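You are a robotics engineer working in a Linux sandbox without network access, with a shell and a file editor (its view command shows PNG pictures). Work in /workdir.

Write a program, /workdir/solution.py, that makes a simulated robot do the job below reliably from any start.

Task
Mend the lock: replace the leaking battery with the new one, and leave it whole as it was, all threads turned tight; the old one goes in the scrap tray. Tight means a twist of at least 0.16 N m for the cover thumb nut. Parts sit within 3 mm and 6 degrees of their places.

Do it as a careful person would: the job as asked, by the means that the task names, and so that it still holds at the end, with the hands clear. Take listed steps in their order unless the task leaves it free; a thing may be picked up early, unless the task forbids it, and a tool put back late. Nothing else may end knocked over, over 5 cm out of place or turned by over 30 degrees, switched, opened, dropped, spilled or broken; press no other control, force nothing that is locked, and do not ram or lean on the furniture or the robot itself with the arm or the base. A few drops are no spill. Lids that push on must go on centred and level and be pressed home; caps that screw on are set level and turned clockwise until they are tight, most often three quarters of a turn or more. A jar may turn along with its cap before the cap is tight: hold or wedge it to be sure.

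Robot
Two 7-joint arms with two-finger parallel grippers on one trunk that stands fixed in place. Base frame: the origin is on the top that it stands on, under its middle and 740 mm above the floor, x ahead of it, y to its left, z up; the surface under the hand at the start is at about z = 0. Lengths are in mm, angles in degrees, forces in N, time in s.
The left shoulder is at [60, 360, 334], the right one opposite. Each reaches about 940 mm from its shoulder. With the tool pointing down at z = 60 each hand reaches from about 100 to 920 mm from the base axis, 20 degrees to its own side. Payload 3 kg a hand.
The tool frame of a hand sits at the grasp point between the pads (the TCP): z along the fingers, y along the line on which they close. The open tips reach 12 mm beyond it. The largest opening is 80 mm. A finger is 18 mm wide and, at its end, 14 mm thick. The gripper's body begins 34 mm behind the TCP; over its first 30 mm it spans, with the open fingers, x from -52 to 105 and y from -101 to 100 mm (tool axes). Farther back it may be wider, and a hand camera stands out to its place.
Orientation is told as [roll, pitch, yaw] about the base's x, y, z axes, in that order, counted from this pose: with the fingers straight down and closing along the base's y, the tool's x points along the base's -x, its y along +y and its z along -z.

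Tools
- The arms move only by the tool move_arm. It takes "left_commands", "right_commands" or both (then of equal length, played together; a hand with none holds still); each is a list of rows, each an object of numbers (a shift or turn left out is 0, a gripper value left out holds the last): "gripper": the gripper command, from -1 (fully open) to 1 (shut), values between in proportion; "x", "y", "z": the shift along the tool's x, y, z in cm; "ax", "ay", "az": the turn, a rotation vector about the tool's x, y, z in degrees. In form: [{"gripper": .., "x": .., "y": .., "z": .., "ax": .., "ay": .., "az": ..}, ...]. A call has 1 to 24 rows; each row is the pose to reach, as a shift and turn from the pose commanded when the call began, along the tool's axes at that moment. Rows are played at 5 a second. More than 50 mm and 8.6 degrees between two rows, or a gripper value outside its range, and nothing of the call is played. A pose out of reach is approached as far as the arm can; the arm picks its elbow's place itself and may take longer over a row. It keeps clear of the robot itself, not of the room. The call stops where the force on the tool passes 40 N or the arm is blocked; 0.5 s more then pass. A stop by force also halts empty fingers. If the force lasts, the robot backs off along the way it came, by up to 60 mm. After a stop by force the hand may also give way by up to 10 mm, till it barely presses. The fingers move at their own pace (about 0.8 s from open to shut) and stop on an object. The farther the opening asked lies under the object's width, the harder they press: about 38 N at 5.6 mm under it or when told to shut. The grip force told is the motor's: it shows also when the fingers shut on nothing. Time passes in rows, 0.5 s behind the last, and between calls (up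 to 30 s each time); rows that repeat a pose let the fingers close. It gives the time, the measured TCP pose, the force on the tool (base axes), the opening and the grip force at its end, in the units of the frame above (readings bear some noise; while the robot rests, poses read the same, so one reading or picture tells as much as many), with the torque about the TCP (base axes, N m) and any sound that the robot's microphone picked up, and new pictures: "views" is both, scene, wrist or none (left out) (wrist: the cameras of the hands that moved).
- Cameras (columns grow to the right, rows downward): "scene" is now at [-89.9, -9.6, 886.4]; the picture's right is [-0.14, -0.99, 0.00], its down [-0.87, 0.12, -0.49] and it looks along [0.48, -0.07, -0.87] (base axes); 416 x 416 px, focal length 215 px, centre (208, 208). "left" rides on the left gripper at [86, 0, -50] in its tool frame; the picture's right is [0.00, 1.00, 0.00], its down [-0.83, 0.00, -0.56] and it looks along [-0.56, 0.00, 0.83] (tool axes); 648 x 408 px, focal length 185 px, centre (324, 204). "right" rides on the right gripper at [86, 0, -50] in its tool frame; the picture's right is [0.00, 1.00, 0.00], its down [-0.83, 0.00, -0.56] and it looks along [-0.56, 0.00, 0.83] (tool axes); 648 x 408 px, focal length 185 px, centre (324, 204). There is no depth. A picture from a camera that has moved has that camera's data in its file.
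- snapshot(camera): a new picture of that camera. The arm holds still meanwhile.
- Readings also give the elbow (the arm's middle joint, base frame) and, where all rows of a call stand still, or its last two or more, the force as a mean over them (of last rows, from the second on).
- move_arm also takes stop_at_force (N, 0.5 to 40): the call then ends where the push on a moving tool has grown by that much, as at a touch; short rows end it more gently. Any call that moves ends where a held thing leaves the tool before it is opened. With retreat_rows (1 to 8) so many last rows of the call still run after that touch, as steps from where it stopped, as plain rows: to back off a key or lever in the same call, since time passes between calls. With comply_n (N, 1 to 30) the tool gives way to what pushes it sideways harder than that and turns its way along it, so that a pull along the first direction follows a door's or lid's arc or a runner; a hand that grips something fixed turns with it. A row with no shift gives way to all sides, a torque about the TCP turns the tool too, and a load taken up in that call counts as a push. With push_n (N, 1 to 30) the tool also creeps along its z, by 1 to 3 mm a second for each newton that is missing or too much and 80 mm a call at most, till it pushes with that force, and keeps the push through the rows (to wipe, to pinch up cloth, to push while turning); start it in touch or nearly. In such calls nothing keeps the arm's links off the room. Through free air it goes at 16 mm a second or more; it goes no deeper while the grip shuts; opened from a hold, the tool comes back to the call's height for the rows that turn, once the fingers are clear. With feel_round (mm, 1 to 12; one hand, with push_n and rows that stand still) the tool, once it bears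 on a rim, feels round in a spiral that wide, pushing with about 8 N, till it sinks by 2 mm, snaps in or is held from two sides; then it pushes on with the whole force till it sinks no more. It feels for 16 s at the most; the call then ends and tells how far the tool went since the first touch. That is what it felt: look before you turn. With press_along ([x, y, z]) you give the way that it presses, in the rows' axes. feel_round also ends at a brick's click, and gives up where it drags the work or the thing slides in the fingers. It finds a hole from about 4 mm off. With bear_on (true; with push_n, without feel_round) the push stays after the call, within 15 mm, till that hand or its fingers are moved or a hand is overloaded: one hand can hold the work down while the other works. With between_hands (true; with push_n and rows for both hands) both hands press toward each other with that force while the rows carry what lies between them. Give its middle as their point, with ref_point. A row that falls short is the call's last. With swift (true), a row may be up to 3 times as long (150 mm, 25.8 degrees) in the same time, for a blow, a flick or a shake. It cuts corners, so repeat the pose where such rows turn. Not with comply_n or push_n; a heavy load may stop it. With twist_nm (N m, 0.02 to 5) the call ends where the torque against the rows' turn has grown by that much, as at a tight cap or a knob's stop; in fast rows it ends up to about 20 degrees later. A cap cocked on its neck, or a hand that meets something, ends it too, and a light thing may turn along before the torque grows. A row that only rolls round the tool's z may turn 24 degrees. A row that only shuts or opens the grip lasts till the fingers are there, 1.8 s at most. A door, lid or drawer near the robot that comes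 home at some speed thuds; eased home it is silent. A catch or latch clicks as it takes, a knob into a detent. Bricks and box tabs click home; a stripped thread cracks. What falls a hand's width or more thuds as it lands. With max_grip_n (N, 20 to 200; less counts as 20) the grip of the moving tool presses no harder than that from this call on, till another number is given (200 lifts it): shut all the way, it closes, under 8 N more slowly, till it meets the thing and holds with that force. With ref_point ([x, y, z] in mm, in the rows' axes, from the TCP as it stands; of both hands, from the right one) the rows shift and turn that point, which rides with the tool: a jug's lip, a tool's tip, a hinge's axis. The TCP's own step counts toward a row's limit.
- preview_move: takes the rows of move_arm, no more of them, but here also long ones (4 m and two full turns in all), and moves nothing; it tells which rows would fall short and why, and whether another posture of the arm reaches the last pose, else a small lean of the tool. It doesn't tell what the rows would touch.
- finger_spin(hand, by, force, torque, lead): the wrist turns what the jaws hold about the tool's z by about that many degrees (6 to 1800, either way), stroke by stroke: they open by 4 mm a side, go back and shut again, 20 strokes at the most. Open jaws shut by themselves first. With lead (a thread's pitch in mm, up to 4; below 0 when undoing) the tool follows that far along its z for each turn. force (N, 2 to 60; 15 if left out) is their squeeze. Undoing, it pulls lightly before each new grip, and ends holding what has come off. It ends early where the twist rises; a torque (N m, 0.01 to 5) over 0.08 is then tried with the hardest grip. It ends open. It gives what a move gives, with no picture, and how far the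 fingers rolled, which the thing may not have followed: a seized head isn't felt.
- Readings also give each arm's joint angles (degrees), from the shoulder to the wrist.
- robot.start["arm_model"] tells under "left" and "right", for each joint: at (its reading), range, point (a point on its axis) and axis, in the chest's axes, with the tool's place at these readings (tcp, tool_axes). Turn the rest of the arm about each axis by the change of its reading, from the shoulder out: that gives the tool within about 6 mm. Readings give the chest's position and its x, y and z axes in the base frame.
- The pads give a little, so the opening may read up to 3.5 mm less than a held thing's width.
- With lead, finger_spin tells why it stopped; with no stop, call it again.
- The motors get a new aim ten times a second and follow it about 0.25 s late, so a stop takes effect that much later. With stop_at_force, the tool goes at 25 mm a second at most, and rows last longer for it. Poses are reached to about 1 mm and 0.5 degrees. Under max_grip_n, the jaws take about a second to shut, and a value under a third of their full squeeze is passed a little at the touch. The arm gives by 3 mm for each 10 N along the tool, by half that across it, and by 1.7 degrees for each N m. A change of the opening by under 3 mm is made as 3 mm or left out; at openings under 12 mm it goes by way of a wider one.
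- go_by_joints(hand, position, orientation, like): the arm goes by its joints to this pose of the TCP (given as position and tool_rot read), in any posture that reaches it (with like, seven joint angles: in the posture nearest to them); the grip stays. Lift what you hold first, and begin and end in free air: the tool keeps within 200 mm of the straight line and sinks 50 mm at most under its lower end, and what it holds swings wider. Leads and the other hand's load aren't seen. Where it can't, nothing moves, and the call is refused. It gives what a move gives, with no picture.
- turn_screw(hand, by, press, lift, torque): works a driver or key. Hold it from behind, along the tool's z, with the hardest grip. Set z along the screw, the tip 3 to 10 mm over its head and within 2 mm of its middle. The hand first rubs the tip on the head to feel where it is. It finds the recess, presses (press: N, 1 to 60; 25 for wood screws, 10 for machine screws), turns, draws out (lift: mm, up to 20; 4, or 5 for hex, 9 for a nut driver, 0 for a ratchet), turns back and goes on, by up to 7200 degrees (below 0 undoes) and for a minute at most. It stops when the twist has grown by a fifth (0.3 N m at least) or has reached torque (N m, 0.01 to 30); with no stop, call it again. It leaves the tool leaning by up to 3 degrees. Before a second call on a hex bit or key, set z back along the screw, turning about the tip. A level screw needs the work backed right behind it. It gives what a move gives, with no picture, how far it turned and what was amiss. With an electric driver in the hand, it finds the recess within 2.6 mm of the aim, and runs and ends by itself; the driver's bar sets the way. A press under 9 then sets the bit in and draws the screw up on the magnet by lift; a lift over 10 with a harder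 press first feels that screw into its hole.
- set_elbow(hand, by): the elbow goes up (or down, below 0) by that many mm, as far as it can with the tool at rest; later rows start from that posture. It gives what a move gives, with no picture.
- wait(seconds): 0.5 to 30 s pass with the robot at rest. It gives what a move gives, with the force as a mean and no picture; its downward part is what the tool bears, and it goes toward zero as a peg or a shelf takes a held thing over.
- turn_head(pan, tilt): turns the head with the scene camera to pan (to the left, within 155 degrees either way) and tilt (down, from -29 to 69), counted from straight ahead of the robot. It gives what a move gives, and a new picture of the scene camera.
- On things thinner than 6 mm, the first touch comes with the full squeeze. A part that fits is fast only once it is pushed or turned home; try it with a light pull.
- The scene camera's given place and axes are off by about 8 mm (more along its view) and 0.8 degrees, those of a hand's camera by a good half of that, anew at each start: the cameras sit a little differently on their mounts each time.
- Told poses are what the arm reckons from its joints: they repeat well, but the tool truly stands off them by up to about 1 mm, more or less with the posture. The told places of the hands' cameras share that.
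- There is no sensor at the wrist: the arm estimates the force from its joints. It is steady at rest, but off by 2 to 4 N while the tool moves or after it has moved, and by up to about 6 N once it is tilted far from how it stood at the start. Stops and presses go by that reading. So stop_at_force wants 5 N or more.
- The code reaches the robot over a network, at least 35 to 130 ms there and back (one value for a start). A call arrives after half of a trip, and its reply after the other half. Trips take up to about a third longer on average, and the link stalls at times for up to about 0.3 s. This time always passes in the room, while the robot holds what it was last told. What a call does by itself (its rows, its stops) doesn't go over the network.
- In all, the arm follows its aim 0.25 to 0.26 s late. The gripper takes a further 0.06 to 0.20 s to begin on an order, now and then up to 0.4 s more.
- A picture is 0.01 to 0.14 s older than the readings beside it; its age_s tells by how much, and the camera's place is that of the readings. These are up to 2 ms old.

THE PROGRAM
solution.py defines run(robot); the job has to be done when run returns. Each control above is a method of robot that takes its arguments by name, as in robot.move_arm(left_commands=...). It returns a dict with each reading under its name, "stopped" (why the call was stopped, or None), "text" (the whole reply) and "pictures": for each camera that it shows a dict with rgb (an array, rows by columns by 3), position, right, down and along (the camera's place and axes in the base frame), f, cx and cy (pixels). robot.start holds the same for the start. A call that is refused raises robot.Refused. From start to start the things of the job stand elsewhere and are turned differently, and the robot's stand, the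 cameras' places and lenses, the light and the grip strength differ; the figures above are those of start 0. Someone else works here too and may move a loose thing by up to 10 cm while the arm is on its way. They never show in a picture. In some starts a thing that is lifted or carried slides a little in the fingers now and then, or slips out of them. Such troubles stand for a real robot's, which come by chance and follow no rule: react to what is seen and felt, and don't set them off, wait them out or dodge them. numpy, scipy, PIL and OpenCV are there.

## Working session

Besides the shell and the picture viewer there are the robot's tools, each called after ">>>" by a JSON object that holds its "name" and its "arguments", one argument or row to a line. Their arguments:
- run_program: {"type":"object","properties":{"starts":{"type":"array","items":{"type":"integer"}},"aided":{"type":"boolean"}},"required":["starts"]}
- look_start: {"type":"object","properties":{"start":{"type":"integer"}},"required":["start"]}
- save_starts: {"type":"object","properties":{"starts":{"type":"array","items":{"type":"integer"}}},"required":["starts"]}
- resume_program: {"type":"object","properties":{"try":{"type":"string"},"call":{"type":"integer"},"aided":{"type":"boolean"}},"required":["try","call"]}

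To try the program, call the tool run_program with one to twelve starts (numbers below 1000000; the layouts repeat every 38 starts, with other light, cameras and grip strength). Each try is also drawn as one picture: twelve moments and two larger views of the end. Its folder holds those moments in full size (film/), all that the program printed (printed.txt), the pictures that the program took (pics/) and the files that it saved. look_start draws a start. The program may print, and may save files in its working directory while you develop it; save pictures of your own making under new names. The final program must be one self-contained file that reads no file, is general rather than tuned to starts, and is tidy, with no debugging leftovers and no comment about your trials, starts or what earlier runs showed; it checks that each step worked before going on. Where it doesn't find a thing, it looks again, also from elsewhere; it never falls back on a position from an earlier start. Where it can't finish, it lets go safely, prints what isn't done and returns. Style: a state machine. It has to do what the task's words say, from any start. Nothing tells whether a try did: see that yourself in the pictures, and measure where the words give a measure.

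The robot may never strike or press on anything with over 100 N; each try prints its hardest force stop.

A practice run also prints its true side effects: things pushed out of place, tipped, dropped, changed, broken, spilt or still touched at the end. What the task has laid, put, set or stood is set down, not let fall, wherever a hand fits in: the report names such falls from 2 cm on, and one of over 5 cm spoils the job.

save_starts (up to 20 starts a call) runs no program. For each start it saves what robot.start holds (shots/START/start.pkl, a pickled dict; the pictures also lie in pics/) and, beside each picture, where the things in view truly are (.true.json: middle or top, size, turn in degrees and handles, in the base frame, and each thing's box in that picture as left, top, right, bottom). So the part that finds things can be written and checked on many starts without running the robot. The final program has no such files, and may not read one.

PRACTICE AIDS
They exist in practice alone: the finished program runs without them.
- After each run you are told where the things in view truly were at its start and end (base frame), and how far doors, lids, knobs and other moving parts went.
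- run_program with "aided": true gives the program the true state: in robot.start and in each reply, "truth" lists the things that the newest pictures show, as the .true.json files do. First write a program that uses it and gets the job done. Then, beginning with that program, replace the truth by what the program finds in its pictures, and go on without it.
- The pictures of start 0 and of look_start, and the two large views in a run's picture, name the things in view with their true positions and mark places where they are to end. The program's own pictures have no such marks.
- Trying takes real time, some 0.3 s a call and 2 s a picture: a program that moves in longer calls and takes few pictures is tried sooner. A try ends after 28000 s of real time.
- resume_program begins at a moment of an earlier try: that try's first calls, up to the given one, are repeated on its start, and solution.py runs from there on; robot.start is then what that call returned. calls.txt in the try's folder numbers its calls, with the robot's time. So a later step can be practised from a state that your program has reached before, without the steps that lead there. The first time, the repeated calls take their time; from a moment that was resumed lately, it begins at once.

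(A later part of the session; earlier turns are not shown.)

```bash
cd /workdir && ls && cat mk.sh && wc -l src/*.py && cat src/x_res.py | head -80 && cat src/x_bat.py
```

```text
col.pkl
e1.py
ed.py
final.py
fl.py
grid.py
hl.py
jl.py
k_t.py
kin0.py
lg.sh
mk.sh
mkres.py
mont.py
old
open.pkl
pics
pr.sh
q1.py
q10.py
q11.py
q12.py
q13.py
q14.py
q15.py
q16.py
q17.py
q18.py
q19.py
q2.py
q20.py
q21.py
q22.py
q23.py
q3.py
q30.py
q31.py
q32.py
q33.py
q34.py
q35.py
q36.py
q4.py
q5.py
q6.py
q7.out
q7.py
q8.py
q9.py
r1.out
r2.out
reg.py
runs
shots
solution.py
src
start0
t.py
t2.py
t3.py
t4.py
tab.py
topng.py
v
v_leaf.py
v_top.py
vlib.py
#!/bin/bash
cd /workdir; cat src/[a-f]_*.py > final.py
if [ "$1" = final ]; then cp final.py solution.py; else cat final.py src/x_log.py $1 > solution.py; fi
python3 -m pyflakes final.py 2>/dev/null; python3 -c "import solution"; wc -l final.py
   180 src/a_geometry.py
   137 src/b_things.py
   268 src/c_vision.py
   231 src/d_arm.py
   374 src/e_room.py
   561 src/f_job.py
     4 src/x_bat.py
    28 src/x_e1.py
    18 src/x_e2.py
     1 src/x_layouts.py
    71 src/x_log.py
    25 src/x_old.py
    11 src/x_res.py
     4 src/x_stop.py
    28 src/x_top.py
  1941 total

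STATE={'lock': ('table', [[0.14467, 0.98948, 0.0, 379.79759], [-0.98948, 0.14467, 0.0, -132.01695], [0.0, 0.0, 1.0, 0.0], [0.0, 0.0, 0.0, 1.0]]), 'scrap tray': ('table', [[-0.52905, -0.84859, 0.0, 273.95001], [0.84859, -0.52905, 0.0, 150.91685], [0.0, 0.0, 1.0, 0.0], [0.0, 0.0, 0.0, 1.0]]), 'leaflet': ('astray', [[0.13917, 0.99027, 0.0, 641.92214], [-0.99027, 0.13917, -0.0, -78.88662], [0.0, -0.0, 1.0, -0.0], [0.0, 0.0, 0.0, 1.0]]), 'lever': ('table', [[0.74563, 0.66636, 0.0, 531.20707], [-0.66636, 0.74563, 0.0, 374.87067], [0.0, 0.0, 1.0, 0.0], [0.0, 0.0, 0.0, 1.0]]), 'thumb turn': ('table', [[0.99959, 0.02848, 0.0, 561.02902], [-0.02848, 0.99959, 0.0, 267.9386], [0.0, 0.0, 1.0, 0.0], [0.0, 0.0, 0.0, 1.0]]), 'far nut': ('table', [[-0.52101, 0.85355, 0.0, 184.97387], [-0.85355, -0.52101, 0.0, 44.3236], [0.0, 0.0, 1.0, 0.0], [0.0, 0.0, 0.0, 1.0]]), 'near nut': ('table', [[0.14608, 0.98927, 0.0, 185.77785], [-0.98927, 0.14608, 0.0, -45.79367], [0.0, 0.0, 1.0, 0.0], [0.0, 0.0, 0.0, 1.0]]), 'cover': ('table', [[0.16431, 0.98641, 0.0, 425.75508], [-0.98641, 0.16431, 0.0, 330.43772], [0.0, 0.0, 1.0, 0.0], [0.0, 0.0, 0.0, 1.0]]), 'clamp': ('table', [[0.174, 0.98474, 0.0, 200.53155], [-0.98474, 0.174, 0.0, -105.25117], [0.0, 0.0, 1.0, 0.0], [0.0, 0.0, 0.0, 1.0]]), 'old battery': ('astray', [[-0.0, 0.68258, 0.73081, 318.95188], [-0.0, -0.73081, 0.68258, 359.561], [1.0, 0.0, 0.0, 52.25], [0.0, 0.0, 0.0, 1.0]]), 'new battery': ('table', [[-0.93969, 0.34202, 0.0, 232.0], [-0.34202, -0.93969, -0.0, -261.0], [-0.0, 0.0, 1.0, 0.0], [0.0, 0.0, 0.0, 1.0]])}
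MOUNT='left',[[0.99986, 0.01223, 0.01152, 4.51674], [-0.01227, 0.99992, 0.00367, 0.40079], [-0.01148, -0.00381, 0.99993, 1.22602], [0.0, 0.0, 0.0, 1.0]]
def restore(job):
    room=job.room; room.by={t.name:t for t in (room.lock,room.tray,room.leaflet,*room.parts)}
    for k,(pl,po) in STATE.items():
        t=room.by[k]; t.place,t.pose=pl,None if po is None else np.array(po)
        if t in room.parts: t.fast=pl=='lock' and STATE['old battery'][0]=='tray'
    job.arm=[a for a in job.arms if a.side==MOUNT[0]][0]; job.arm.mount=np.array(MOUNT[1])
    job.survey=lambda: State.PLAN
RESUME=restore

def RESUME(job):
    restore(job); nm=job.room.next_move
    job.room.next_move=lambda: (None,'lock') if job.room.new.place=='lock' else nm()
```

```bash
cd /workdir && cat src/f_job.py
```

```text
# ---------------------------------------------------------------- the job

class State(Enum):
    SURVEY = "park the arms and look over the table with the head"
    PLAN = "choose the next move and the arm for it"
    FIND = "look for a thing from all round"
    REACH = "go over the part and look at it"
    GRASP = "take hold of it"
    UNSCREW = "undo a nut"
    LIFT = "lift the part clear"
    LAY = "lay it on the table"
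    DISCARD = "lay it in the scrap tray"
    SEAT = "put it in its place in the lock"
    FASTEN = "press it home or screw it tight"
    RELEASE = "let go and see that it is where it should be"
    RECOVER = "get clear after a trouble"
    GIVE_UP = "let go safely and say what is not done"
    DONE = "done"


@dataclass
class Grip:
    cost: float
    tool: np.ndarray            # the tool's frame in the part as that lies
    held: np.ndarray            # the part's frame in the tool once the fingers are shut
    width: float                # between the fingers then
    opening: float              # of the fingers on their way there
    square: bool                # held so, the part can go into its place
    rest: np.ndarray            # the frame in which it is set on the table
    tumbles: bool = False       # that is another way up than it lay


class Job:
    LOOKOUTS = ((330, -100), (420, 250), (380, -400))
    CARRY = 46.0                # just over the loose parts, which someone may have moved

    def __init__(self, robot):
        self.robot, self.room, self.counts = robot, Room(), Counter()
        self.arms = Arm(robot, "left"), Arm(robot, "right")
        self.arm = self.taker = None                    # the arm at work, and the one that ends the move
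        self.part = self.target = self.sought = None
        self.grip, self.failed = None, []               # the grip, and the tool's frames at grips that missed
        self.sight = 0.0                                # how well the part showed in the fingers before the lift
        self.sag = 0.0                                  # how far the part may hang lower than reckoned

    def run(self):
        state = State.SURVEY
        while state is not State.DONE:
            try:
                state = getattr(self, state.name.lower())()
            except (Trouble, self.robot.Refused) as trouble:
                print(f"{state.name} ({self.part.name if self.part else 'start'}): {trouble}")
                self.counts["blocked"] += isinstance(trouble, Blocked)
                if isinstance(trouble, Blocked) and state in (State.REACH, State.GRASP):
                    self.failed.append(self.room.pose(self.part) @ self.grip.tool)
                state = State.DONE if state is State.GIVE_UP else State.RECOVER
            except Stuck:
                state = State.GIVE_UP

    # ---- states

    def survey(self):
        for arm in self.arms:
            arm.follow(np.r_[arm.aim[:2], max(arm.aim[2], 380), arm.aim[3:]], 45.0, 80)
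            arm.posture(arm.PARKED)
        room = self.room
        for pan, down in (self.robot.start["head pan, tilt"], (0, 60), (-30, 60), (30, 60)):
            room.survey(View(self.robot.turn_head(pan=pan, tilt=down)["pictures"]["scene"]))
            if all(thing.pose is not None for thing in (room.lock, room.leaflet, room.tray, room.new)):
                break
        return State.PLAN

    def plan(self):
        room = self.room
        self.part, self.target = room.next_move()
        if self.part is None:
            self.use(None)
            print("The lock is whole with its new battery, and the old one lies in the scrap tray.")
            return State.DONE
        things = (room.lock, room.tray, self.part, *room.parts)
        self.sought = next((thing for thing in things if thing.place == "astray"), None)
        if self.sought:
            left, right = self.arms
            self.use(left if left.polar(self.lookout()[0])[0] < 680 else right)
        else:
            self.taker = min(self.arms, key=self.cost_to_put)
            self.use(min(self.arms, key=self.cost_to_pick))
        if self.arm.mount is None:
            self.sought = room.lock
        return State.FIND if self.sought else State.REACH

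    def find(self):
        thing, arm, room = self.sought, self.arm, self.room
        self.count(("searches", thing), 30)
        centre, height, radius = self.lookout()
        views, mount, area = self.look_round(centre, height), arm.mount, room.around(centre, radius)
        if mount is None:
            pose, mount = room.calibrate(views, area)
        else:
            pose = room.recognise(thing, views, area)
        self.counts["misses", thing] = self.counts["misses", thing] + 1 if pose is None else 0
        if pose is not None and height < 200 and np.linalg.norm(pose[:2, 3] - centre) < 110:
            arm.mount = mount
            room.settle(thing, pose, views)
        elif pose is not None:
            thing.pose = pose
        return State.PLAN

    def reach(self):
        part, room = self.part, self.room
        self.count(("picks", part, self.target), 24)
        self.grip = self.choose_grip()
        if self.grip is None:
            return State.PLAN
        tool = room.pose(part) @ self.grip.tool
        if part.place != "lock" and not room.in_way and self.counts["clearings", part] < 3:
            room.in_way = room.hindrance(part, apply(tool, hand_points(round(self.grip.opening))))
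            if room.in_way:
                self.counts["clearings", part] += 1
                return State.PLAN
        self.travel(backed(self.arm.pose_at(tool), Arm.HOVER), self.grip.opening)
        view = self.look()
        if room.glance(view, part):
            return State.PLAN
        room.follow_up(part, view)
        return State.GRASP

    def grasp(self):
        part, arm, grip, pose = self.part, self.arm, self.grip, self.room.pose(self.part)
        goal = arm.pose_at(pose @ grip.tool)
        arm.go(backed(goal, 36), speed=25)
        arm.touch(goal, slack=3)
        short = arm.pose[2] - goal[2]
        if short < 5:
            arm.grip(0, max_grip_n=200)
        if short >= 5 or not -3.5 < arm.opening - grip.width < (3 if grip.square else 22):
            self.miss("the fingers did not get it")
        grip.held = frame((0, 0, short)) @ grip.held
        on_stud = part.fastening == "thread" and distance(pose, self.room.lock.pose @ part.seat) < THREAD_LENGTH + 3
        return State.UNSCREW if on_stud else State.LIFT

    def unscrew(self):
        arm = self.arm
        top = (self.part.seat @ self.part.grip)[2, 3] + THREAD_LENGTH
        for turns in (THREAD_TURNS + 0.8, 2, 2):
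            self.spin(360 * turns, top, arm.roll_range())
            start = arm.aim
            if not arm.touch(shifted(start, 10), force=6):
                return State.LIFT
            arm.follow(start, 5.0)
        raise Trouble("the nut does not come off")

    def lift(self):
        part, arm = self.part, self.arm
        rise = part.lead_in + 8 if part.place == "lock" and part.fastening != "thread" else 10
        self.sight, self.sag = 0.0, 0.1 * part.shape.high[:2].max()
        view = self.look()
        if not self.room.hidden(part, view):
            self.sight = self.follow_slide(view)
            if self.sight < 0.4 and part.place != "lock" and len(self.failed) < 2 and not self.grip.tumbles:
                self.miss("it is not between the fingers as it should be")
        part.place, part.fast = "hand", False
        arm.go(shifted(arm.aim, rise), speed=25)
        if self.target == "table" or not self.grip.square or arm is not self.taker:
            return State.LAY
        return State.DISCARD if self.target == "tray" else State.SEAT

    def lay(self):
        part, room = self.part, self.room
        self.count(("lays", part), 30)
        spots = self.free_spots()
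        spot = self.reachable(None, spots[min(2 * self.counts["troubles", part, self.target], len(spots) // 2):][:20])
        view = self.approach(None, spot, self.CARRY)
        if room.glance(view, part):
            return State.LAY
        self.set_down(self.line_up(None, spot, self.CARRY, view))
        part.lay(part.pose)
        return State.RELEASE

    def discard(self):
        tray, height = self.room.tray, 40 + self.sag
        spots = [flat(x, 0, TRAY_FLOOR, yaw + half_turn) @ self.grip.rest for yaw in (0, 15, -15, 30, -30)
                 for x in ((0, 12, -12) if abs(yaw) == 30 else (0,)) for half_turn in (0, 180)]
        spot = self.reachable(tray, spots)
        self.set_down(self.line_up(tray, spot, height, self.approach(tray, spot, height)))
        self.part.place = "tray"
        return State.RELEASE

    def seat(self):
        part, arm, lock = self.part, self.arm, self.room.lock
        seats, height = [part.seat], part.lead_in + 12
        if part.fastening == "thread":
            seats = sorted((part.seat @ flat(z=THREAD_LENGTH, yaw=yaw) for yaw in range(0, 360, 45)),
                           key=lambda seat: arm.strain(self.pose_for(lock, seat)))
            height -= THREAD_LENGTH
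        seat = self.reachable(lock, seats)
        goal = self.line_up(lock, seat, height, self.approach(lock, seat, height))
        if not self.grip.square:
            return State.LAY
        arm.heard = ""
        arm.touch(shifted(goal, -5), slack=8)
        for width in (3, 4, 5):
            if arm.pose[2] - goal[2] > 3:
                arm.feel(width)
        if abs(arm.pose[2] - goal[2]) > 3:
            raise Trouble("it does not go into its place")
        return State.FASTEN

    def fasten(self):
        part, arm = self.part, self.arm
        part.place = "lock"
        if part.fastening == "thread":
            self.tighten()
        elif part.fastening == "snap":
            for force in (25, 30, 34):
                if "snap" not in arm.heard:
                    arm.press(force)
            if "snap" not in arm.heard:
                raise Trouble("it does not snap in")
        part.fast = True
        return State.RELEASE

    def release(self):
        arm = self.arm
        arm.grip(min(arm.opening + (9 if self.part.place == "tray" else 14), 80))
        if self.grip.tumbles:
            arm.go(np.r_[backed(arm.aim, 35)[:2], arm.aim[2] + 2, arm.aim[3:]], speed=6)
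        arm.back_off()
        self.counts["blocked"], self.failed = 0, []
        view = self.look()
        self.room.glance(view, self.part)
        doubtful = self.part.place == "table" and self.counts["troubles", self.part, self.target] > 1
        if self.grip.tumbles or doubtful:
            self.part.place = "astray"
        else:
            self.room.follow_up(self.part, view)
        return State.PLAN

    def recover(self):
        self.count(("troubles", self.part, self.target), 12)
        part, arm = self.part, self.arm
        if arm is None:
            return State.SURVEY
        arm.wait()
        self.room.lock.place = "astray"
        if self.carries():
            if arm.opening > 0.6 * self.grip.width:
                arm.unwind()
            part.pose = tool_frame(arm.pose) @ self.grip.held
            if arm.opening > 0.6 * self.grip.width:
                return State.LAY
            part.place = "astray"
        arm.grip(min(max(arm.opening + 10, part.opening), 80))
        arm.back_off()
        return State.PLAN

    def give_up(self):
        room, arm = self.room, self.arm
        undone = [part.name for part in room.outer if part.place != "lock"]
        print("The job is not done. The old battery is " + ("" if room.old.place == "tray" else "not ") +
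              "in the scrap tray, the new one is " + ("" if room.new.place == "lock" else "not ") +
              "in the lock. Not fitted or not fast: " + (", ".join(undone) or "nothing") + ".")
        if arm is not None:
            if self.carries():
                arm.touch(shifted(arm.aim, -arm.aim[2]))
                self.part.place = "astray"
            arm.grip(min(arm.opening + 14, 80))
            arm.back_off()
            self.use(None)
        return State.DONE

    # ---- choosing and moving the arms

    def count(self, key, limit):
        self.counts[key] += 1
        if self.counts[key] > limit:
            raise Stuck()

    def miss(self, words):
        self.failed.append(self.room.pose(self.part) @ self.grip.tool)
        self.part.pose, self.part.place = self.room.pose(self.part), "astray"
        raise Trouble(words)

    def carries(self):
        return self.part is not None and self.part.place == "hand"

    def cost_to_put(self, arm):
        """How unfit an arm is to bring the part to where it belongs; the left one is rather taken."""
        room, part = self.room, self.part
        place = room.tray.pose if self.target == "tray" else room.lock.pose @ part.seat
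        return arm.stretch(place @ part.grip) + 220 * (arm.side == "right") + 500 * self.counts["put", part, arm]

    def cost_to_pick(self, arm):
        return self.grips(arm)[0].cost + 40 * (arm is not self.taker) + 150 * self.counts["pick", self.part, arm]

    def use(self, arm):
        """Parks the arm at work, if it is another one, and brings this one forward."""
        if self.arm is not None:
            self.arm.unwind()
        if arm is not self.arm:
            if self.arm is not None:
                x, y, z = Arm.READY[0]
                self.travel(np.array([x, y * self.arm.sign, z, 0, 0, 0], float))
                self.arm.posture(Arm.PARKED)
            self.arm = arm
            if arm is not None:
                arm.posture(Arm.READY)

    def travel(self, goal, opening=None):
        """Moves over the things to a goal; higher each time that something unseen has blocked the way."""
        arm, part = self.arm, self.part if self.carries() else None
        paths = self.room.routes(arm, goal, max(arm.opening, opening or 0), part, part and self.grip.held, self.sag,
                                 self.CARRY + 40 * min(self.counts["blocked"], 3))
        path = next((path for path in paths[:-1] if not arm.misses(path[::len(path) // 22 + 1])), paths[0])
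        arm.go(*path, speed=30 if part else 45, opening=opening)
        if part and arm.opening < 0.6 * self.grip.width:
            raise Trouble("it slipped out of the fingers")
        if goal[0] > 400:
            arm.raise_elbow()

    # ---- looking

    def look(self):
        if self.carries():
            self.part.pose = tool_frame(self.arm.pose) @ self.grip.held
        return self.arm.look()

    def lookout(self):
        """Where to look for the thing sought, from what height and how far round: farther after each miss."""
        thing, lookouts = self.sought, [(np.array(spot, float), 280, 320) for spot in self.LOOKOUTS]
        if thing.pose is not None:
            centre = thing.pose[:2, 3]
            lookouts = [(centre, 170 if thing is self.room.lock else 130, 150), (centre, 250, 320)] + lookouts
        return lookouts[self.counts["misses", thing] % len(lookouts)]

    def look_round(self, centre, height):
        """Views of a place from three sides, heights and standpoints."""
        arm, views = self.arm, []
        stances = [(55, 0, -60), (-50, 45, 0), (-145, 10, 60)]
        for wrist, rise, aside in stances if arm.wrist(arm.aim) > -45 else stances[::-1]:
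            y = np.clip(centre[1], -420, 400) + aside * arm.sign
            nearest = arm.shoulder[0] + np.sqrt(max(350 ** 2 - (y - arm.shoulder[1]) ** 2, 140 ** 2))
            for x in np.clip(centre[0], nearest, 500) + np.array([0, 50, 100]):
                pose = np.array([x, y, height + rise, 0, 0, 0], float)
                pose = self.room.cleared(shifted(pose, yaw=arm.polar(pose)[1] + arm.sign * wrist))
                if arm.reaches(pose, 0):
                    self.travel(pose, 80)
                    views.append(self.look())
                    break
        if not views:
            self.counts["misses", self.sought] += 1
            raise Trouble("the hand can't get there to look")
        return views

    def see_held(self, view):
        """How sure it is that the part is between the fingers, and how it has shifted and swung there.

        A swing, or a shift along the tool's x, shows only if the part stands out far, and not in a slanted grip.
        """
        part, held, tool, fits = self.part, self.grip.held, tool_frame(self.arm.pose), []
        reach = apply(held, part.shape.filling)[:, 0] * (not self.grip.tumbles)
        shifts, swings = reach.min() < -35, np.abs(reach).max() > 35
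        self.room.blind([view], part)
        for drop, swing in ((0, 0), (4, 0), (0, 8), (0, -8))[:4 if swings else 2]:
            start = tool @ frame((0, 0, drop), turn(pitch=swing)) @ held
            pose = refine([view], part.looks, start, (4 * shifts, 1, 3, 1, 4 * swings, 1), (12, 6, 3), axes=tool)
            change = inverse(tool) @ pose @ inverse(held)
            slide = np.r_[change[:3, 3], Rotation.from_matrix(change[:3, :3]).as_rotvec(degrees=True)]
            fits.append((self.room.rate(part, [view], pose), slide * [shifts, 0, 1, 0, swings, 0]))
        return max(fits, key=lambda pair: pair[0] - 0.01 * np.abs(pair[1]).max())

    def follow_slide(self, view):
        """Takes in how the part sits between the fingers now; returns how well it shows."""
        grip, (score, slide) = self.grip, self.see_held(view)
        if score < min(0.4, 0.6 * self.sight) or (score >= 0.4 and np.abs(slide).max() > 12):
            self.sag, grip.square = 0.6 * self.part.shape.high[:2].max(), False
        elif score >= 0.4:
            grip.held = twist(slide * (np.abs(slide) > (1, 0, 1.5, 0, 2, 0))) @ grip.held
            grip.square &= np.abs(slide).max() < 4.5
        return score

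    # ---- handling

    def suits(self, arm, grip):
        """Tells whether the wrist can turn the part, gripped so, the way that it has to end."""
        return (self.target == "tray" or self.part.fastening == "thread" or
                arm.strain(arm.pose_at(self.room.lock.pose @ self.part.seat @ grip)) < 140)

    def upright_grips(self, arm, pose):
        """Grips for a part that is the right way up. Out of the lock it may be taken at a slant or off its middle."""
        part, room, nut = self.part, self.room, self.part.fastening == "thread"
        slants, asides = [(0, 0, 1)], (0, 30, -30) if part is room.cover else (0,)
        if part.place != "lock":
            rolls = (1, 0.5, 0) if tilt(pose) > 3 else (1,)
            slants = itertools.product((0, 15, 30, -15, -28), (0, 20, -20, 35, -35), rolls)
            asides = (0, 20, -20) if part in (room.old, room.new) else asides
        for (lean, skew, roll), aside, yaw in itertools.product(slants, asides, range(0, 360, 45 if nut else 180)):
            plain, rise = tool_pose(pose @ flat(aside, yaw=yaw) @ part.grip), 0.11 * abs(lean)
            tool = tool_frame(plain * [1, 1, 1, roll, 1, 1] + [0, 0, rise, 0, lean, skew])
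            grip = flat(aside, 0, rise, 0 if nut else yaw) @ part.grip @ frame(rotation=turn(pitch=lean))
            askew = abs(plain[3]) * (1 - roll)
            opening = min(part.opening + 0.6 * (abs(skew) + askew), 80)
            square = (lean == skew == 0 and (aside == 0 or part is room.cover) and part.place != "loose"
                      and self.suits(arm, grip))
            cost = max(lean, -1.6 * lean) + abs(skew) * (1.5 + part.shape.high[0] / 50) + askew ** 2 / 9
            cost += 2 * room.crowding(apply(room.lock.pose @ part.seat @ grip, hand_points(round(opening))))
            cost += abs(aside) / 3 + 8 * (yaw and not nut) + 30 * (not square)
            yield Grip(cost, inverse(pose) @ tool, inverse(grip), part.width, opening, square, UPRIGHT)

    def toppled_grips(self, arm, pose):
        """Grips that give a toppled part a quarter turn or, from above, take it to where there is room for that.

        To stand on its end, a long part needs the full right angle. The old battery goes into the tray as it lies.
        """
        part, scrap = self.part, self.part is self.room.old
        for rest, (pitch, yaw) in itertools.product(part.rests[1:], ((TUMBLE[0], 0), (0, 0), (0, 180))[scrap:]):
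            if tilt(pose @ inverse(rest)) < tilt(pose @ inverse(part.rest(pose))) + 1:
                tool, width = part.side_grip(rest, pitch, yaw)
                quarter = 90 if np.ptp(apply(rest, part.shape.points)[:, 0]) > 60 else np.ptp(TUMBLE)
                after = part.shape.rested(turn(pitch=quarter * (pitch != 0)) @ rest[:3, :3])
                yield Grip(70 * (pitch == 0), tool, inverse(tool), width, width + 16, scrap, after, pitch != 0)

    def grips(self, arm):
        """The ways in which an arm may take the part; first the plain ones that are free and well in reach."""
        part, room, pose = self.part, self.room, self.room.pose(self.part)
        own = [room.lock] + [other for other in room.parts if other.place == "lock"] if part.place == "lock" else [part]
        grid = room.heights(room.solids(*own), 5)
        grips = list((self.upright_grips if part.rest(pose) is UPRIGHT else self.toppled_grips)(arm, pose))
        for grip in grips:
            tool = pose @ grip.tool
            hand, strain = apply(tool, hand_points(round(grip.opening))), arm.strain(arm.pose_at(tool))
            grip.cost += 5 * np.clip(room.depth(grid, hand), 0, 60) + 2 * room.crowding(hand)
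            grip.cost += (arm.stretch(tool) / 35) ** 2 + 0.05 * strain + 800 * (strain > 150)
            grip.cost += 20 * sum(distance(tool, other) < 8 and angle(tool, other) < 8 for other in self.failed) ** 2
        return sorted(grips, key=lambda grip: grip.cost)

    def choose_grip(self):
        """The best grip that the arm reaches, or None. What neither arm reaches is looked at again."""
        part, arm, pose = self.part, self.arm, self.room.pose(self.part)
        for grip in self.grips(arm)[:15]:
            if grip.cost < 800 and arm.reaches(arm.pose_at(pose @ grip.tool)):
                return grip
        self.counts["pick", part, arm] += 1
        self.room.shunned.append((part.shape, pose))
        if all(self.counts["pick", part, other] for other in self.arms):
            part.pose, part.place = pose, "astray"
        return None

    def free_spots(self):
        """Places to lay the part. Short of room it uses what was kept for others, or leaves out the other arm."""
        part, grip, room = self.part, self.grip, self.room
        for taker in (self.taker, self.arm):
            again = part.grip if self.suits(taker, part.grip) else flat(yaw=180) @ part.grip
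            if part.rest(grip.rest) is not UPRIGHT:
                again = part.side_grip(part.rest(grip.rest), TUMBLE[0])[0]
            holds = (self.arm, inverse(grip.held)), (taker, again)
            for claims in (room.claims(part, taker), ()):
                spots = room.spots(part, *holds, grip.rest, grip.width + 14, claims)
                if spots:
                    return spots
            self.counts["put", part, taker] += 1
        return []

    def pose_for(self, base, spot):
        """The tool's pose that puts the part at a spot on a thing or, with no thing, on the table."""
        return self.arm.pose_at((spot if base is None else base.pose @ spot) @ inverse(self.grip.held))

    def reachable(self, base, spots):
        for spot in spots:
            pose = self.pose_for(base, spot)
            if self.arm.strain(pose) < 150 and self.arm.reaches(pose):
                return spot
        self.counts["put", self.part, self.arm] += 1
        raise Trouble(f"the {self.arm.side} arm can't reach a place for it")

    def approach(self, base, spot, height):
        """Carries the part to a height over a spot; returns a view from there."""
        self.travel(shifted(self.pose_for(base, spot), height))
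        return self.look()

    def line_up(self, base, spot, height, view):
        """Brings the part exactly over a spot by a view of both; returns the tool's pose at the spot."""
        if base is not None:
            self.room.follow_up(base, view)
        self.follow_slide(view)
        goal = self.pose_for(base, spot)
        self.arm.go(shifted(goal, height), speed=15)
        return goal

    def set_down(self, goal):
        part, arm = self.part, self.arm
        for force in (8, 18):
            if arm.pose[2] - goal[2] > 4:
                arm.touch(shifted(goal, -10), slack=13, force=force)
        part.pose = tool_frame(arm.pose) @ self.grip.held
        if arm.pose[2] - goal[2] > max(18, 12 + self.sag / 2):
            self.room.shunned.append((part.shape, part.pose))
            raise Trouble("something is in the way")
        self.room.in_way = None
        for other in self.arms:
            del self.counts["pick", part, other]

    def regrip_rows(self, start, yaw):
        """Rows that open the fingers and roll them back to a yaw; the second one takes the opening."""
        return [start, start] + self.arm.roll_rows(start, yaw)

    def spin(self, degrees, height, span):
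        """Turns a nut stroke by stroke within a span of yaws, following its thread to a height; ends holding it.

        Returns the span, cut short of where a stroke was stopped.
        """
        arm, sign = self.arm, int(np.sign(degrees))
        (first, last), stops = span[::sign], 0
        arm.follow(arm.aim * [1, 1, 1, 0, 0, 1], 5.0)
        while abs(degrees) > 1:
            start = arm.aim
            stroke = sign * np.clip(sign * (last - start[5]), 0, abs(degrees))
            rows = [start] + arm.roll_rows(start, start[5] + stroke)
            rise = np.clip(height - start[2], -abs(stroke) / 360, abs(stroke) / 360)
            rows = [shifted(row, z) for row, z in zip(rows, np.linspace(0, rise, len(rows)))]
            openings = {0: 0}
            if abs(degrees - stroke) > 1:
                openings[len(rows) + 1] = self.part.width + 8
                rows += self.regrip_rows(rows[-1], first)
            ended = arm.play(rows, openings)
            if ended:
                stops += 1 + (abs(arm.aim[5] - start[5]) < 10)
                if stops > 3:
                    raise Trouble(f"the turning stopped: {ended}")
                if arm.opening < self.part.width + 3:
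                    stroke = arm.aim[5] - start[5] - 10 * sign
                    last = arm.aim[5] - 35 * sign if abs(arm.aim[5] - first) > 130 else last
                    arm.grip(self.part.width + 8)
                arm.follow(np.r_[start[:5], arm.aim[5]], 5.0)
            degrees -= stroke
        return min(first, last), max(first, last)

    def tighten(self):
        """Runs the nut down, then turns on until its corners have twice pushed the fingers apart.

        The fingers ride over the corners at about twice the twist that is asked, far short of harm to the thread.
        """
        arm, rises = self.arm, 0
        arm.grip(0, max_grip_n=33)
        low, high = self.spin(260 - 360 * THREAD_TURNS, (self.part.seat @ self.part.grip)[2, 3], arm.roll_range())
        for _ in range(70):
            if arm.aim[5] - 15 < low:
                arm.play(self.regrip_rows(arm.aim, high), {1: self.part.width + 8})
                arm.grip(0)
            before = arm.opening
            arm.play([shifted(arm.aim, yaw=-15)])
            rises += arm.opening > before + 0.35
            if rises == 2:
                return
        raise Trouble("the nut does not get tight")


def run(robot):
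    Job(robot).run()
```

```bash
cd /workdir && cat src/e_room.py
```

```text
# ---------------------------------------------------------------- the room

class Room:
    """What is known of the things: it finds them in views, and plans on a map of their heights."""
    TABLE = ((60, 700), (-640, 480))
    PARKING = ((80, 640), (-450, 470))
    WALL = 670.0
    GIRTH = 110.0               # how far the wrist and the forearm's end stand out from the tool's axis
    CORNER, CELL, CELLS = np.array([-150.0, -800.0]), 5.0, np.array([200, 300])

    def __init__(self):
        self.parts = make_parts()
        *self.outer, self.old, self.new = self.parts
        self.lever, self.knob, *self.nuts, self.cover, _ = self.outer
        self.lock = Thing("lock", Shape(*BLOCK.prisms, *WORKS.prisms), [(BLOCK, "wood"), (BLOCK_TOP, None)], 360)
        self.tray = Thing("scrap tray", TRAY, [(TRAY_OUTSIDE, "red")])
        self.leaflet = Thing("leaflet", LEAFLET, [(PAGE, "print")], 360)
        self.shunned = []           # (shape, frame) where nothing is to be laid
        self.in_way = None          # a part that has to be laid elsewhere before another can be taken
        self.pillars = self.heights([(PILLARS, np.eye(4))], 15)

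    def next_move(self):
        """The part that is to be moved next, or None, and where it goes. The new battery is laid ready first."""
        if self.in_way:
            return self.in_way, "table"
        if self.old.place != "tray":
            part = next((part for part in (self.new, *self.outer) if part.place != "table"), self.old)
            return part, "tray" if part is self.old else "table"
        stack = [self.new, *self.outer[::-1]]
        return next((part for part in stack if not (part.place == "lock" and part.fast)), None), "lock"

    def pose(self, thing):
        if thing.place != "lock":
            return thing.pose
        return None if self.lock.pose is None else self.lock.pose @ thing.seat

    def solids(self, *without):
        things = [thing for thing in (self.lock, self.tray, self.leaflet, *self.parts) if thing not in without]
        return [(thing.shape, self.pose(thing)) for thing in things if self.pose(thing) is not None]

    # ---- finding things in views

    def seated_looks(self, parts):
        return [(part.looks[0][0].placed(part.seat[0, 3], part.seat[2, 3]), part.looks[0][1])
                for part in parts if part.place == "lock"]

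    def looks(self, thing):
        """The outlines to which a thing is fitted. The lock adds its nuts."""
        return thing.looks + (self.seated_looks(self.nuts) if thing is self.lock else [])

    def marks(self, thing, rest=UPRIGHT):
        """The patches by which a thing is known. The lock adds its outer parts or what they cover."""
        looks = thing.looks
        if thing is self.lock:
            looks = looks + self.seated_looks(self.outer) + [(CIRCUIT, "green")] * (self.cover.place != "lock")
        if thing is self.old:
            return [Crust() if rest is UPRIGHT else Shade(thing.shape.corners[0], "drab", rest)]
        return [Patch(corners, colour, rest) for shape, colour in looks if colour
                for corners in shape.corners[:1 if rest is UPRIGHT else 3]]

    def rate(self, thing, views, pose):
        """How sure it is, from 0 to 1, that the views show a thing at a frame."""
        self.blind(views, thing)
        colouring = likeness(views, self.marks(thing, thing.rest(pose)), pose[None])[0]
        faint, plain = (-0.3, 0.2) if thing.looks[0][1] == "black" else (0, 0.3)
        return agreement(views, self.looks(thing), pose) * ramp(colouring, faint, plain)

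    def blind(self, views, thing):
        """Lets all else that is known hide what lies behind it in the views."""
        without = [thing] + [nut for nut in self.nuts if thing is self.lock and nut.place == "lock"]
        blinds = self.solids(*without) + [(PILLARS, np.eye(4))]
        if thing is self.lock and thing.pose is not None:
            blinds.append((WORKS, thing.pose))
        for view in views:
            view.blinds = blinds

    def hidden(self, thing, view):
        """Tells whether too little of a thing shows in a view to judge by."""
        self.blind([view], thing)
        shown = sum(view.outline(shape, self.pose(thing))[0].sum() for shape, _ in self.looks(thing))
        return shown < (50 if thing is self.lock else 20)

    def survey(self, view):
        """Takes the rough places of the things not yet seen from a picture of the whole table."""
        for thing, rest, yaws, least in ((self.lock, UPRIGHT, (-180, 180), 0.24),
                                         (self.leaflet, PAGE_REST, (-130, -50), 0.5),
                                         (self.tray, UPRIGHT, (0, 180), 0.7), (self.new, flat(z=8), (0, 180), 0.5)):
            if thing.pose is None:
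                self.blind([view], thing)
                hits = search([view], self.marks(thing), [rest], self.TABLE, yaws)
                if hits and hits[0][0] > least:
                    thing.pose = hits[0][1] @ inverse(rest)
                    self.shunned += [(BOARD, thing.pose)] * (thing is self.new)

    def around(self, centre, radius):
        return [(max(middle - radius, low), min(middle + radius, high))
                for middle, (low, high) in zip(centre, self.TABLE)]

    def candidates(self, thing, views, area, known, rest=UPRIGHT):
        """The likely frames of a thing that lies in a given way.

        These are its known one, a part's seat, and the best in an area, where those on the table count more.
        """
        thing.pose, marks = None, self.marks(thing, rest)
        self.blind(views, thing)
        on_others = thing in self.parts and (thing is not self.old or rest is UPRIGHT)
        rests = [flat(z=z) @ rest for z in ((3, 22, 42, 72) if on_others else (0,))]
        yaws = (0, thing.period if rest is UPRIGHT or thing is self.lever else 180)
        hits = search(views, marks, rests, area, yaws, 4)
        if thing in self.parts:
            hits = [(score + 0.4 * (pose[2, 3] < rest[2, 3] + 10), *climb(views, marks, pose, (4, 4, 5, 7, 7, 4)))
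                    for score, pose in hits if not self.buried(thing, pose, 24)]
        poses = [hit[-1] for hit in sorted(hits, key=lambda hit: -sum(hit[:-1]))]
        if rest is UPRIGHT:
            poses = [known, self.lock.pose @ thing.seat if thing in self.parts else None] + poses
        return [pose for pose in poses if pose is not None]

    def best(self, thing, known, fits):
        """Of (score, frame, ...) the best, or Nones. A thing has rather not moved, nor turned end for end."""
        def merit(found):
            score, pose = found[:2]
            if known is None:
                return score
            turned = angle(pose, known) > 90 and thing is not self.lever
            return score - 0.1 * (distance(pose, known) > 6) - 0.1 * turned

        thing.pose, found = known, max(fits, key=merit, default=(0, None, None))
        return found[1:] if found[0] > 0.5 else (None, None)

    def calibrate(self, views, area):
        """Fits the lock and the camera's mount to views from all round it; returns both frames, or Nones."""
        lock, known, cameras, fits = self.lock, self.lock.pose, [view.camera for view in views], []
        for lock.pose in self.candidates(lock, views, area, known)[:3 * (len(views) > 1)]:
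            for view, camera in zip(views, cameras):
                view.camera = camera
            mount = np.eye(4)
            for rounds in (rounds_for(self.looks(lock), (20, 12, 6))[:3], rounds_for(self.looks(lock), (4, 3))):
                self.blind(views, lock)
                lock.pose, change = fit(views, rounds, lock.pose, (20, 20, 0, 0, 0, 5), mount_doubt=(8, 8, 8, 1, 1, 1))
                mount = mount @ change
            fits.append((self.rate(lock, views, lock.pose), lock.pose, mount))
        return self.best(lock, known, fits)

    def recognise(self, thing, views, area):
        """Looks for a thing in an area, in any slight tilt, and then toppled; returns its frame, or None."""
        known, fits = thing.pose, [(0, None)]
        for rest in thing.guises:
            poses = self.candidates(thing, views, area, known, rest)[:7 if rest is UPRIGHT else 4]
            fits += [self.tried(thing, views, pose) for pose in poses]
            score, pose = max(fits, key=lambda pair: pair[0])
            if score > 0.9:
                break
        for _ in range(2 if score > 0.3 and thing is self.lever else 0):
            score, pose = self.tried(thing, views, thing.shape.spun(pose, turn(yaw=180)))
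            fits.append((score, pose))
        return self.best(thing, known, fits[1:])[0]

    def tried(self, thing, views, pose):
        """Fits a thing from a rough frame; returns (score, frame)."""
        thing.pose, doubt = pose, (10, 10, 15, 12, 12, 8) if thing in self.parts else (15, 15, 0, 0, 0, 8)
        for reaches in ((12, 8), (4, 2)):
            self.blind(views, thing)
            thing.pose = refine(views, self.looks(thing), thing.pose, doubt, reaches)
        if thing in self.parts and self.buried(thing, thing.pose, 10):
            return 0, thing.pose
        return self.rate(thing, views, thing.pose) * (0.7 if self.floats(thing) else 1), thing.pose

    def buried(self, part, pose, depth):
        """Tells whether a frame puts a part that deep into the table, the block or the cover, or a nut on its twin."""
        twins, middle = [self.pose(nut) for nut in self.nuts if part in self.nuts and nut is not part], flat(z=9)
        if any(distance(pose @ middle, twin @ middle) < 18 for twin in twins):
            return True
        cores = [(Shape(box(280, 90, 0, 36)), self.lock.pose)]
        if part is not self.cover and self.cover.place in ("lock", "table"):
            cores.append((Shape(box(255, 44, 0, 36)), self.pose(self.cover)))
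        return self.depth(self.heights(cores, 0), apply(pose, part.shape.filling)) > depth

    def floats(self, thing):
        """Tells whether a thing has nothing known under it to lie on."""
        return self.depth(self.heights(self.solids(thing), 5), apply(thing.pose, thing.shape.filling)) < -15

    def way_round(self, thing, pose, views):
        """Of the frames that give a thing the same outline, the one that its label, socket, foot or last frame tell."""
        def merit(each):
            sign = 0
            if thing is self.new:
                sign = 3 * sum(labelled(view, each) for view in views) - tilt(each) / 9000
            elif thing is self.knob:
                sign = sum(marked(view, view.value, each @ face, 2) * side
                           for view in views for face, side in KNOB_FACES)
            elif thing in self.nuts:
                ground = each @ inverse(thing.rest(each))
                sign = -0.1 * min(abs(ground[2, 3]), 5) - tilt(ground) / 50
            return sign - (tilt(each) if thing.pose is None else angle(each, thing.pose)) / 3000

        flips = (0, 180) if thing in (self.new, self.knob, *self.nuts) else (0,)
        yaws = np.arange(0, 360, 5 if thing in self.nuts else 180 if thing is self.new else thing.period)
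        return max((thing.shape.spun(pose, turn(0, flip, yaw)) for flip in flips for yaw in yaws), key=merit)

    def settle(self, thing, pose, views):
        """Enters a thing that was found at a frame: which way round it is and what it lies on."""
        pose = self.way_round(thing, pose, views)
        thing.pose, thing.place, ground = pose, "loose", pose @ inverse(thing.rest(pose))
        if thing is self.old and np.all(np.abs(apply(inverse(self.tray.pose), ground[:3, 3])) < (35, 35, 12)):
            thing.place = "tray"
        elif thing not in self.parts or (abs(ground[2, 3]) < 3.5 and tilt(ground) < 6):
            thing.lay(pose)
        elif self.seated(thing, pose):
            thing.place = "lock"
        if thing in self.parts:
            thing.fast &= thing.place == "lock"

    def seated(self, part, pose):
        off = inverse(self.lock.pose @ part.seat) @ pose
        turned = 0 if part in self.nuts else abs(wrap(heading(off), part.period))
        return np.linalg.norm(off[:3, 3]) < 3 and max(turned, tilt(off)) < 5

    def refit(self, thing, view):
        """Fits a thing near its known frame; returns (score, frame). The lock's far end tells the camera's dip too."""
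        doubt, dip = (2, 0.3) if thing is self.lock else (5, 0)
        self.blind([view], thing)
        pose = refine([view], self.looks(thing), self.pose(thing), (doubt, doubt, 0, 0, 0, doubt * (thing.period > 45)),
                      mount_doubt=(0, 0, 0, dip, 0, 0))
        return self.rate(thing, [view], pose), pose

    def missed(self, thing, score, least):
        """Tells whether a score is too low for a thing to be there. Less is asked where it was missed and yet found."""
        pose = self.pose(thing)
        if score >= least * (1 - sum(distance(pose, other) < 4 for other in thing.misses) / 2):
            return False
        thing.misses += (pose,)
        return True

    def follow_up(self, thing, view):
        """Makes the frames of a thing and of what it is in more exact from a close view, or finds them astray."""
        base = {"lock": self.lock, "tray": self.tray}.get(thing.place)
        for each in (base, thing)[base is None:]:
            if self.hidden(each, view):
                continue
            score, pose = self.refit(each, view)
            if each is self.new and each.rest(pose) is UPRIGHT and labelled(view, pose) < 0:
                score /= 3
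            if self.missed(each, score, 0.4) or (each.place == "lock" and distance(pose, self.pose(each)) > 4):
                thing.pose = self.pose(thing)
                thing.place = each.place = "astray"
                raise Trouble(f"the {each.name} is not where it should be")
            if score > 0.4:
                each.pose = pose

    def glance(self, view, without):
        """Checks the other things on the table that are in plain view; tells whether any has been moved."""
        moved = False
        for thing in (self.tray, *self.parts):
            if thing.place != "table" or thing is without or distance(view.camera, thing.pose) > 300:
                continue
            self.blind([view], thing)
            if (view.shows(apply(thing.pose, thing.shape.filling)).mean() > 0.7
                    and self.rate(thing, [view], thing.pose) < 0.5
                    and self.missed(thing, self.refit(thing, view)[0], 0.3)):
                area = self.around(thing.pose[:2, 3], 160)
                hits = search([view], self.marks(thing), [UPRIGHT], area, (0, thing.period))
                self.shunned.append((thing.shape, thing.pose))
                thing.pose = next((pose for score, pose in hits if score > 0.35), thing.pose)
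                thing.place, moved = "astray", True
        return moved

    # ---- planning

    def heights(self, solids, margin):
        grid = np.zeros(self.CELLS, np.float32)
        prisms = [apply(pose, corners) for shape, pose in solids for corners in shape.corners]
        for corners in sorted(prisms, key=lambda corners: corners[:, 2].max()):
            cells = np.rint((corners[:, :2] - self.CORNER) / self.CELL).astype(np.int32)
            cv2.fillConvexPoly(grid, cv2.convexHull(cells[:, ::-1].copy()), float(corners[:, 2].max()))
        size = 2 * round(margin / self.CELL) + 1
        return cv2.dilate(grid, cv2.getStructuringElement(cv2.MORPH_ELLIPSE, (size, size)))

    def height_at(self, grid, points):
        cells = np.clip(np.rint((points[..., :2] - self.CORNER) / self.CELL), 0, self.CELLS - 1).astype(int)
        return grid[cells[..., 0], cells[..., 1]]

    def depth(self, grid, points):
        """How deep the points of a body lie under the map at the most."""
        return (self.height_at(grid, points) - points[..., 2]).max(-1)

    def past_wall(self, points):
        """How far points reach past where the wall may stand, which is at least behind all parts."""
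        wall = max([self.WALL] + [part.pose[0, 3] + 10 for part in self.parts if part.place in ("table", "loose")])
        return max(points[..., 0].max() - wall, 0)

    def crowding(self, points):
        """How far the points of a body reach into the room that the wall and the robot's pillars need."""
        gaps = np.linalg.norm(points[:, None, :2] - [(0, 0), (60, 360), (60, -360)], axis=2) - (55, 100, 100)
        return max(-gaps.min(), 3 * self.past_wall(points))

    def hindrance(self, part, hand):
        """Another loose part that is in the way of the points of a hand, or None. It is not to be laid there again."""
        hand = hand[:-len(SIGHT)].clip([-np.inf, -np.inf, 0])
        for other in self.parts:
            if other is not part and other.place in ("table", "loose"):
                if self.depth(self.heights([(other.shape, other.pose)], 0), hand) > 4:
                    self.shunned.append((other.shape, other.pose))
                    return other
        return None

    def cleared(self, pose):
        """The pose, raised as far as the open hand needs."""
        points = apply(tool_frame(pose), hand_points(80))
        return shifted(pose, max(self.depth(self.heights(self.solids(), 20), points) + 20, 0))

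    def routes(self, arm, goal, opening, part, held, sag, lowest):
        """Paths to a goal, the best first. They pass over what is in the way, and else keep to the lowest height."""
        grid, paths = self.heights(self.solids(part), 15).clip(lowest - 15 - sag), []
        wide = self.heights(self.solids(part), self.GIRTH)
        load = np.zeros((1, 3)) if part is None else apply(held, part.shape.filling) + [0, 0, sag]
        body, way = np.r_[load, hand_points(opening)], np.abs(goal - arm.aim)
        length = np.linalg.norm(way[:2])
        for bulge in (0, 50, -50, 100, -100, 160, -160)[:7 if max(length, 2 * way[3:].max()) > 80 else 1]:
            path = arm.sweep(goal, int((length + abs(bulge) + 2 * way[3:].max()) / 10) + 2, bulge)
            points = np.array([apply(tool_frame(pose), body) for pose in path])
            wrists = np.array([apply(tool_frame(pose), WRIST) for pose in path])
            needed = path[:, 2] + np.maximum(self.depth(grid, points), self.depth(wide, wrists)) + 15
            needed = np.maximum(needed, 0 if part else min(arm.aim[2], goal[2]))
            needed[[0, -1]] = np.maximum(needed[[0, -1]], [arm.aim[2], goal[2]])
            apart = np.abs(np.subtract.outer(*[np.arange(len(path))] * 2))
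            path[:, 2] = (needed - 15 * np.maximum(apart - 1, 0)).max(1)
            cost = path[:, 2].mean() + 0.06 * abs(bulge) + max(arm.stretch(tool_frame(pose)) for pose in path) / 3
            cost += 1000 * self.height_at(self.pillars, points[:, :len(load)]).any() + 50 * self.past_wall(points)
            paths.append((cost, np.vstack([path, goal])))
        paths.sort(key=lambda pair: pair[0])
        return [path for cost, path in paths if cost < paths[0][0] + 400]

    def claims(self, part, arm):
        """The room that is kept for the fingers beside what is taken before a part, and for the cover."""
        later = self.parts[self.parts.index(part) + 1:]
        claims = [(other, other.pose) for other in self.parts
                  if other.place == "loose" or (other.place == "table" and other in later)]
        if part is not self.cover and self.cover.place == "lock":
            claims += [(self.cover, spot) for spot in self.spots(self.cover, *[(arm, self.cover.grip)] * 2)[:1]]
        return [solid for other, pose in claims for solid in (
            (other.shape, pose), (Shape(box(30, other.opening + 60, 0, 40)), levelled(pose @ other.grip)))]

    def spots(self, part, layer, taker, rest=UPRIGHT, opening=0, claims=()):
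        """Free places on the table to lay a part and to take it again, each by an (arm, grip); the best first."""
        start, found = self.pose(part) @ inverse(rest), []
        solids = [*self.solids(part), *self.shunned, *claims]
        pillars, wide = self.heights([(PILLARS, np.eye(4))], 40), self.heights(self.solids(part), self.GIRTH)
        grids = {margin: np.maximum(self.heights(solids, margin), pillars) for margin in (5, 10, 20, 35)}
        spots = lattice(*(np.arange(*span, 15) for span in self.PARKING), [0])
        spots = spots[self.height_at(grids[5], spots) == 0]
        hand = hand_points(round(max(part.opening, opening)))
        body = np.vstack([part.shape.filling] + [apply(grip, hand) for _, grip in (layer, taker)])
        wrists = np.vstack([apply(grip, WRIST) for _, grip in (layer, taker)])
        for yaw in np.arange(-180, 180, 20):
            turned = flat(yaw=heading(start) + yaw) @ rest
            effort = sum(arm.effort(turned @ grip, spots) for arm, grip in (layer, taker))
            places, effort = spots[effort < 250], effort[effort < 250]
            points = places[:, None] + apply(turned, body)
            own, room = points[:, :len(part.shape.filling), :2], np.zeros(len(places))
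            free = ((own > np.min(self.PARKING, 1)) & (own < np.max(self.PARKING, 1))).all((1, 2))
            free &= (points[..., 0] < self.WALL).all(1)
            for margin, grid in grids.items():
                tops = self.height_at(grid, points[free])
                free[free] = ((tops == 0) | (tops < points[free][..., 2] - 4)).all(1)
                room += margin * free
            aside = places[:, 1] * (layer[0].sign + taker[0].sign)
            way = np.linalg.norm(places - start[:3, 3], axis=1)
            costs = (way - aside) / 4 + abs(yaw) / 2 + effort ** 2 / 100 - 5 * room + 1e6 * (room == 0)
            costs += (places[:, 0] - self.WALL + 160).clip(0)
            costs += 2 * self.depth(wide, places[:, None] + apply(turned, wrists)).clip(0)
            found += [(costs[i], frame(places[i]) @ turned) for i in np.argsort(costs)[:3] if room[i]]
        return [spot for _, spot in sorted(found, key=lambda pair: pair[0])]
```

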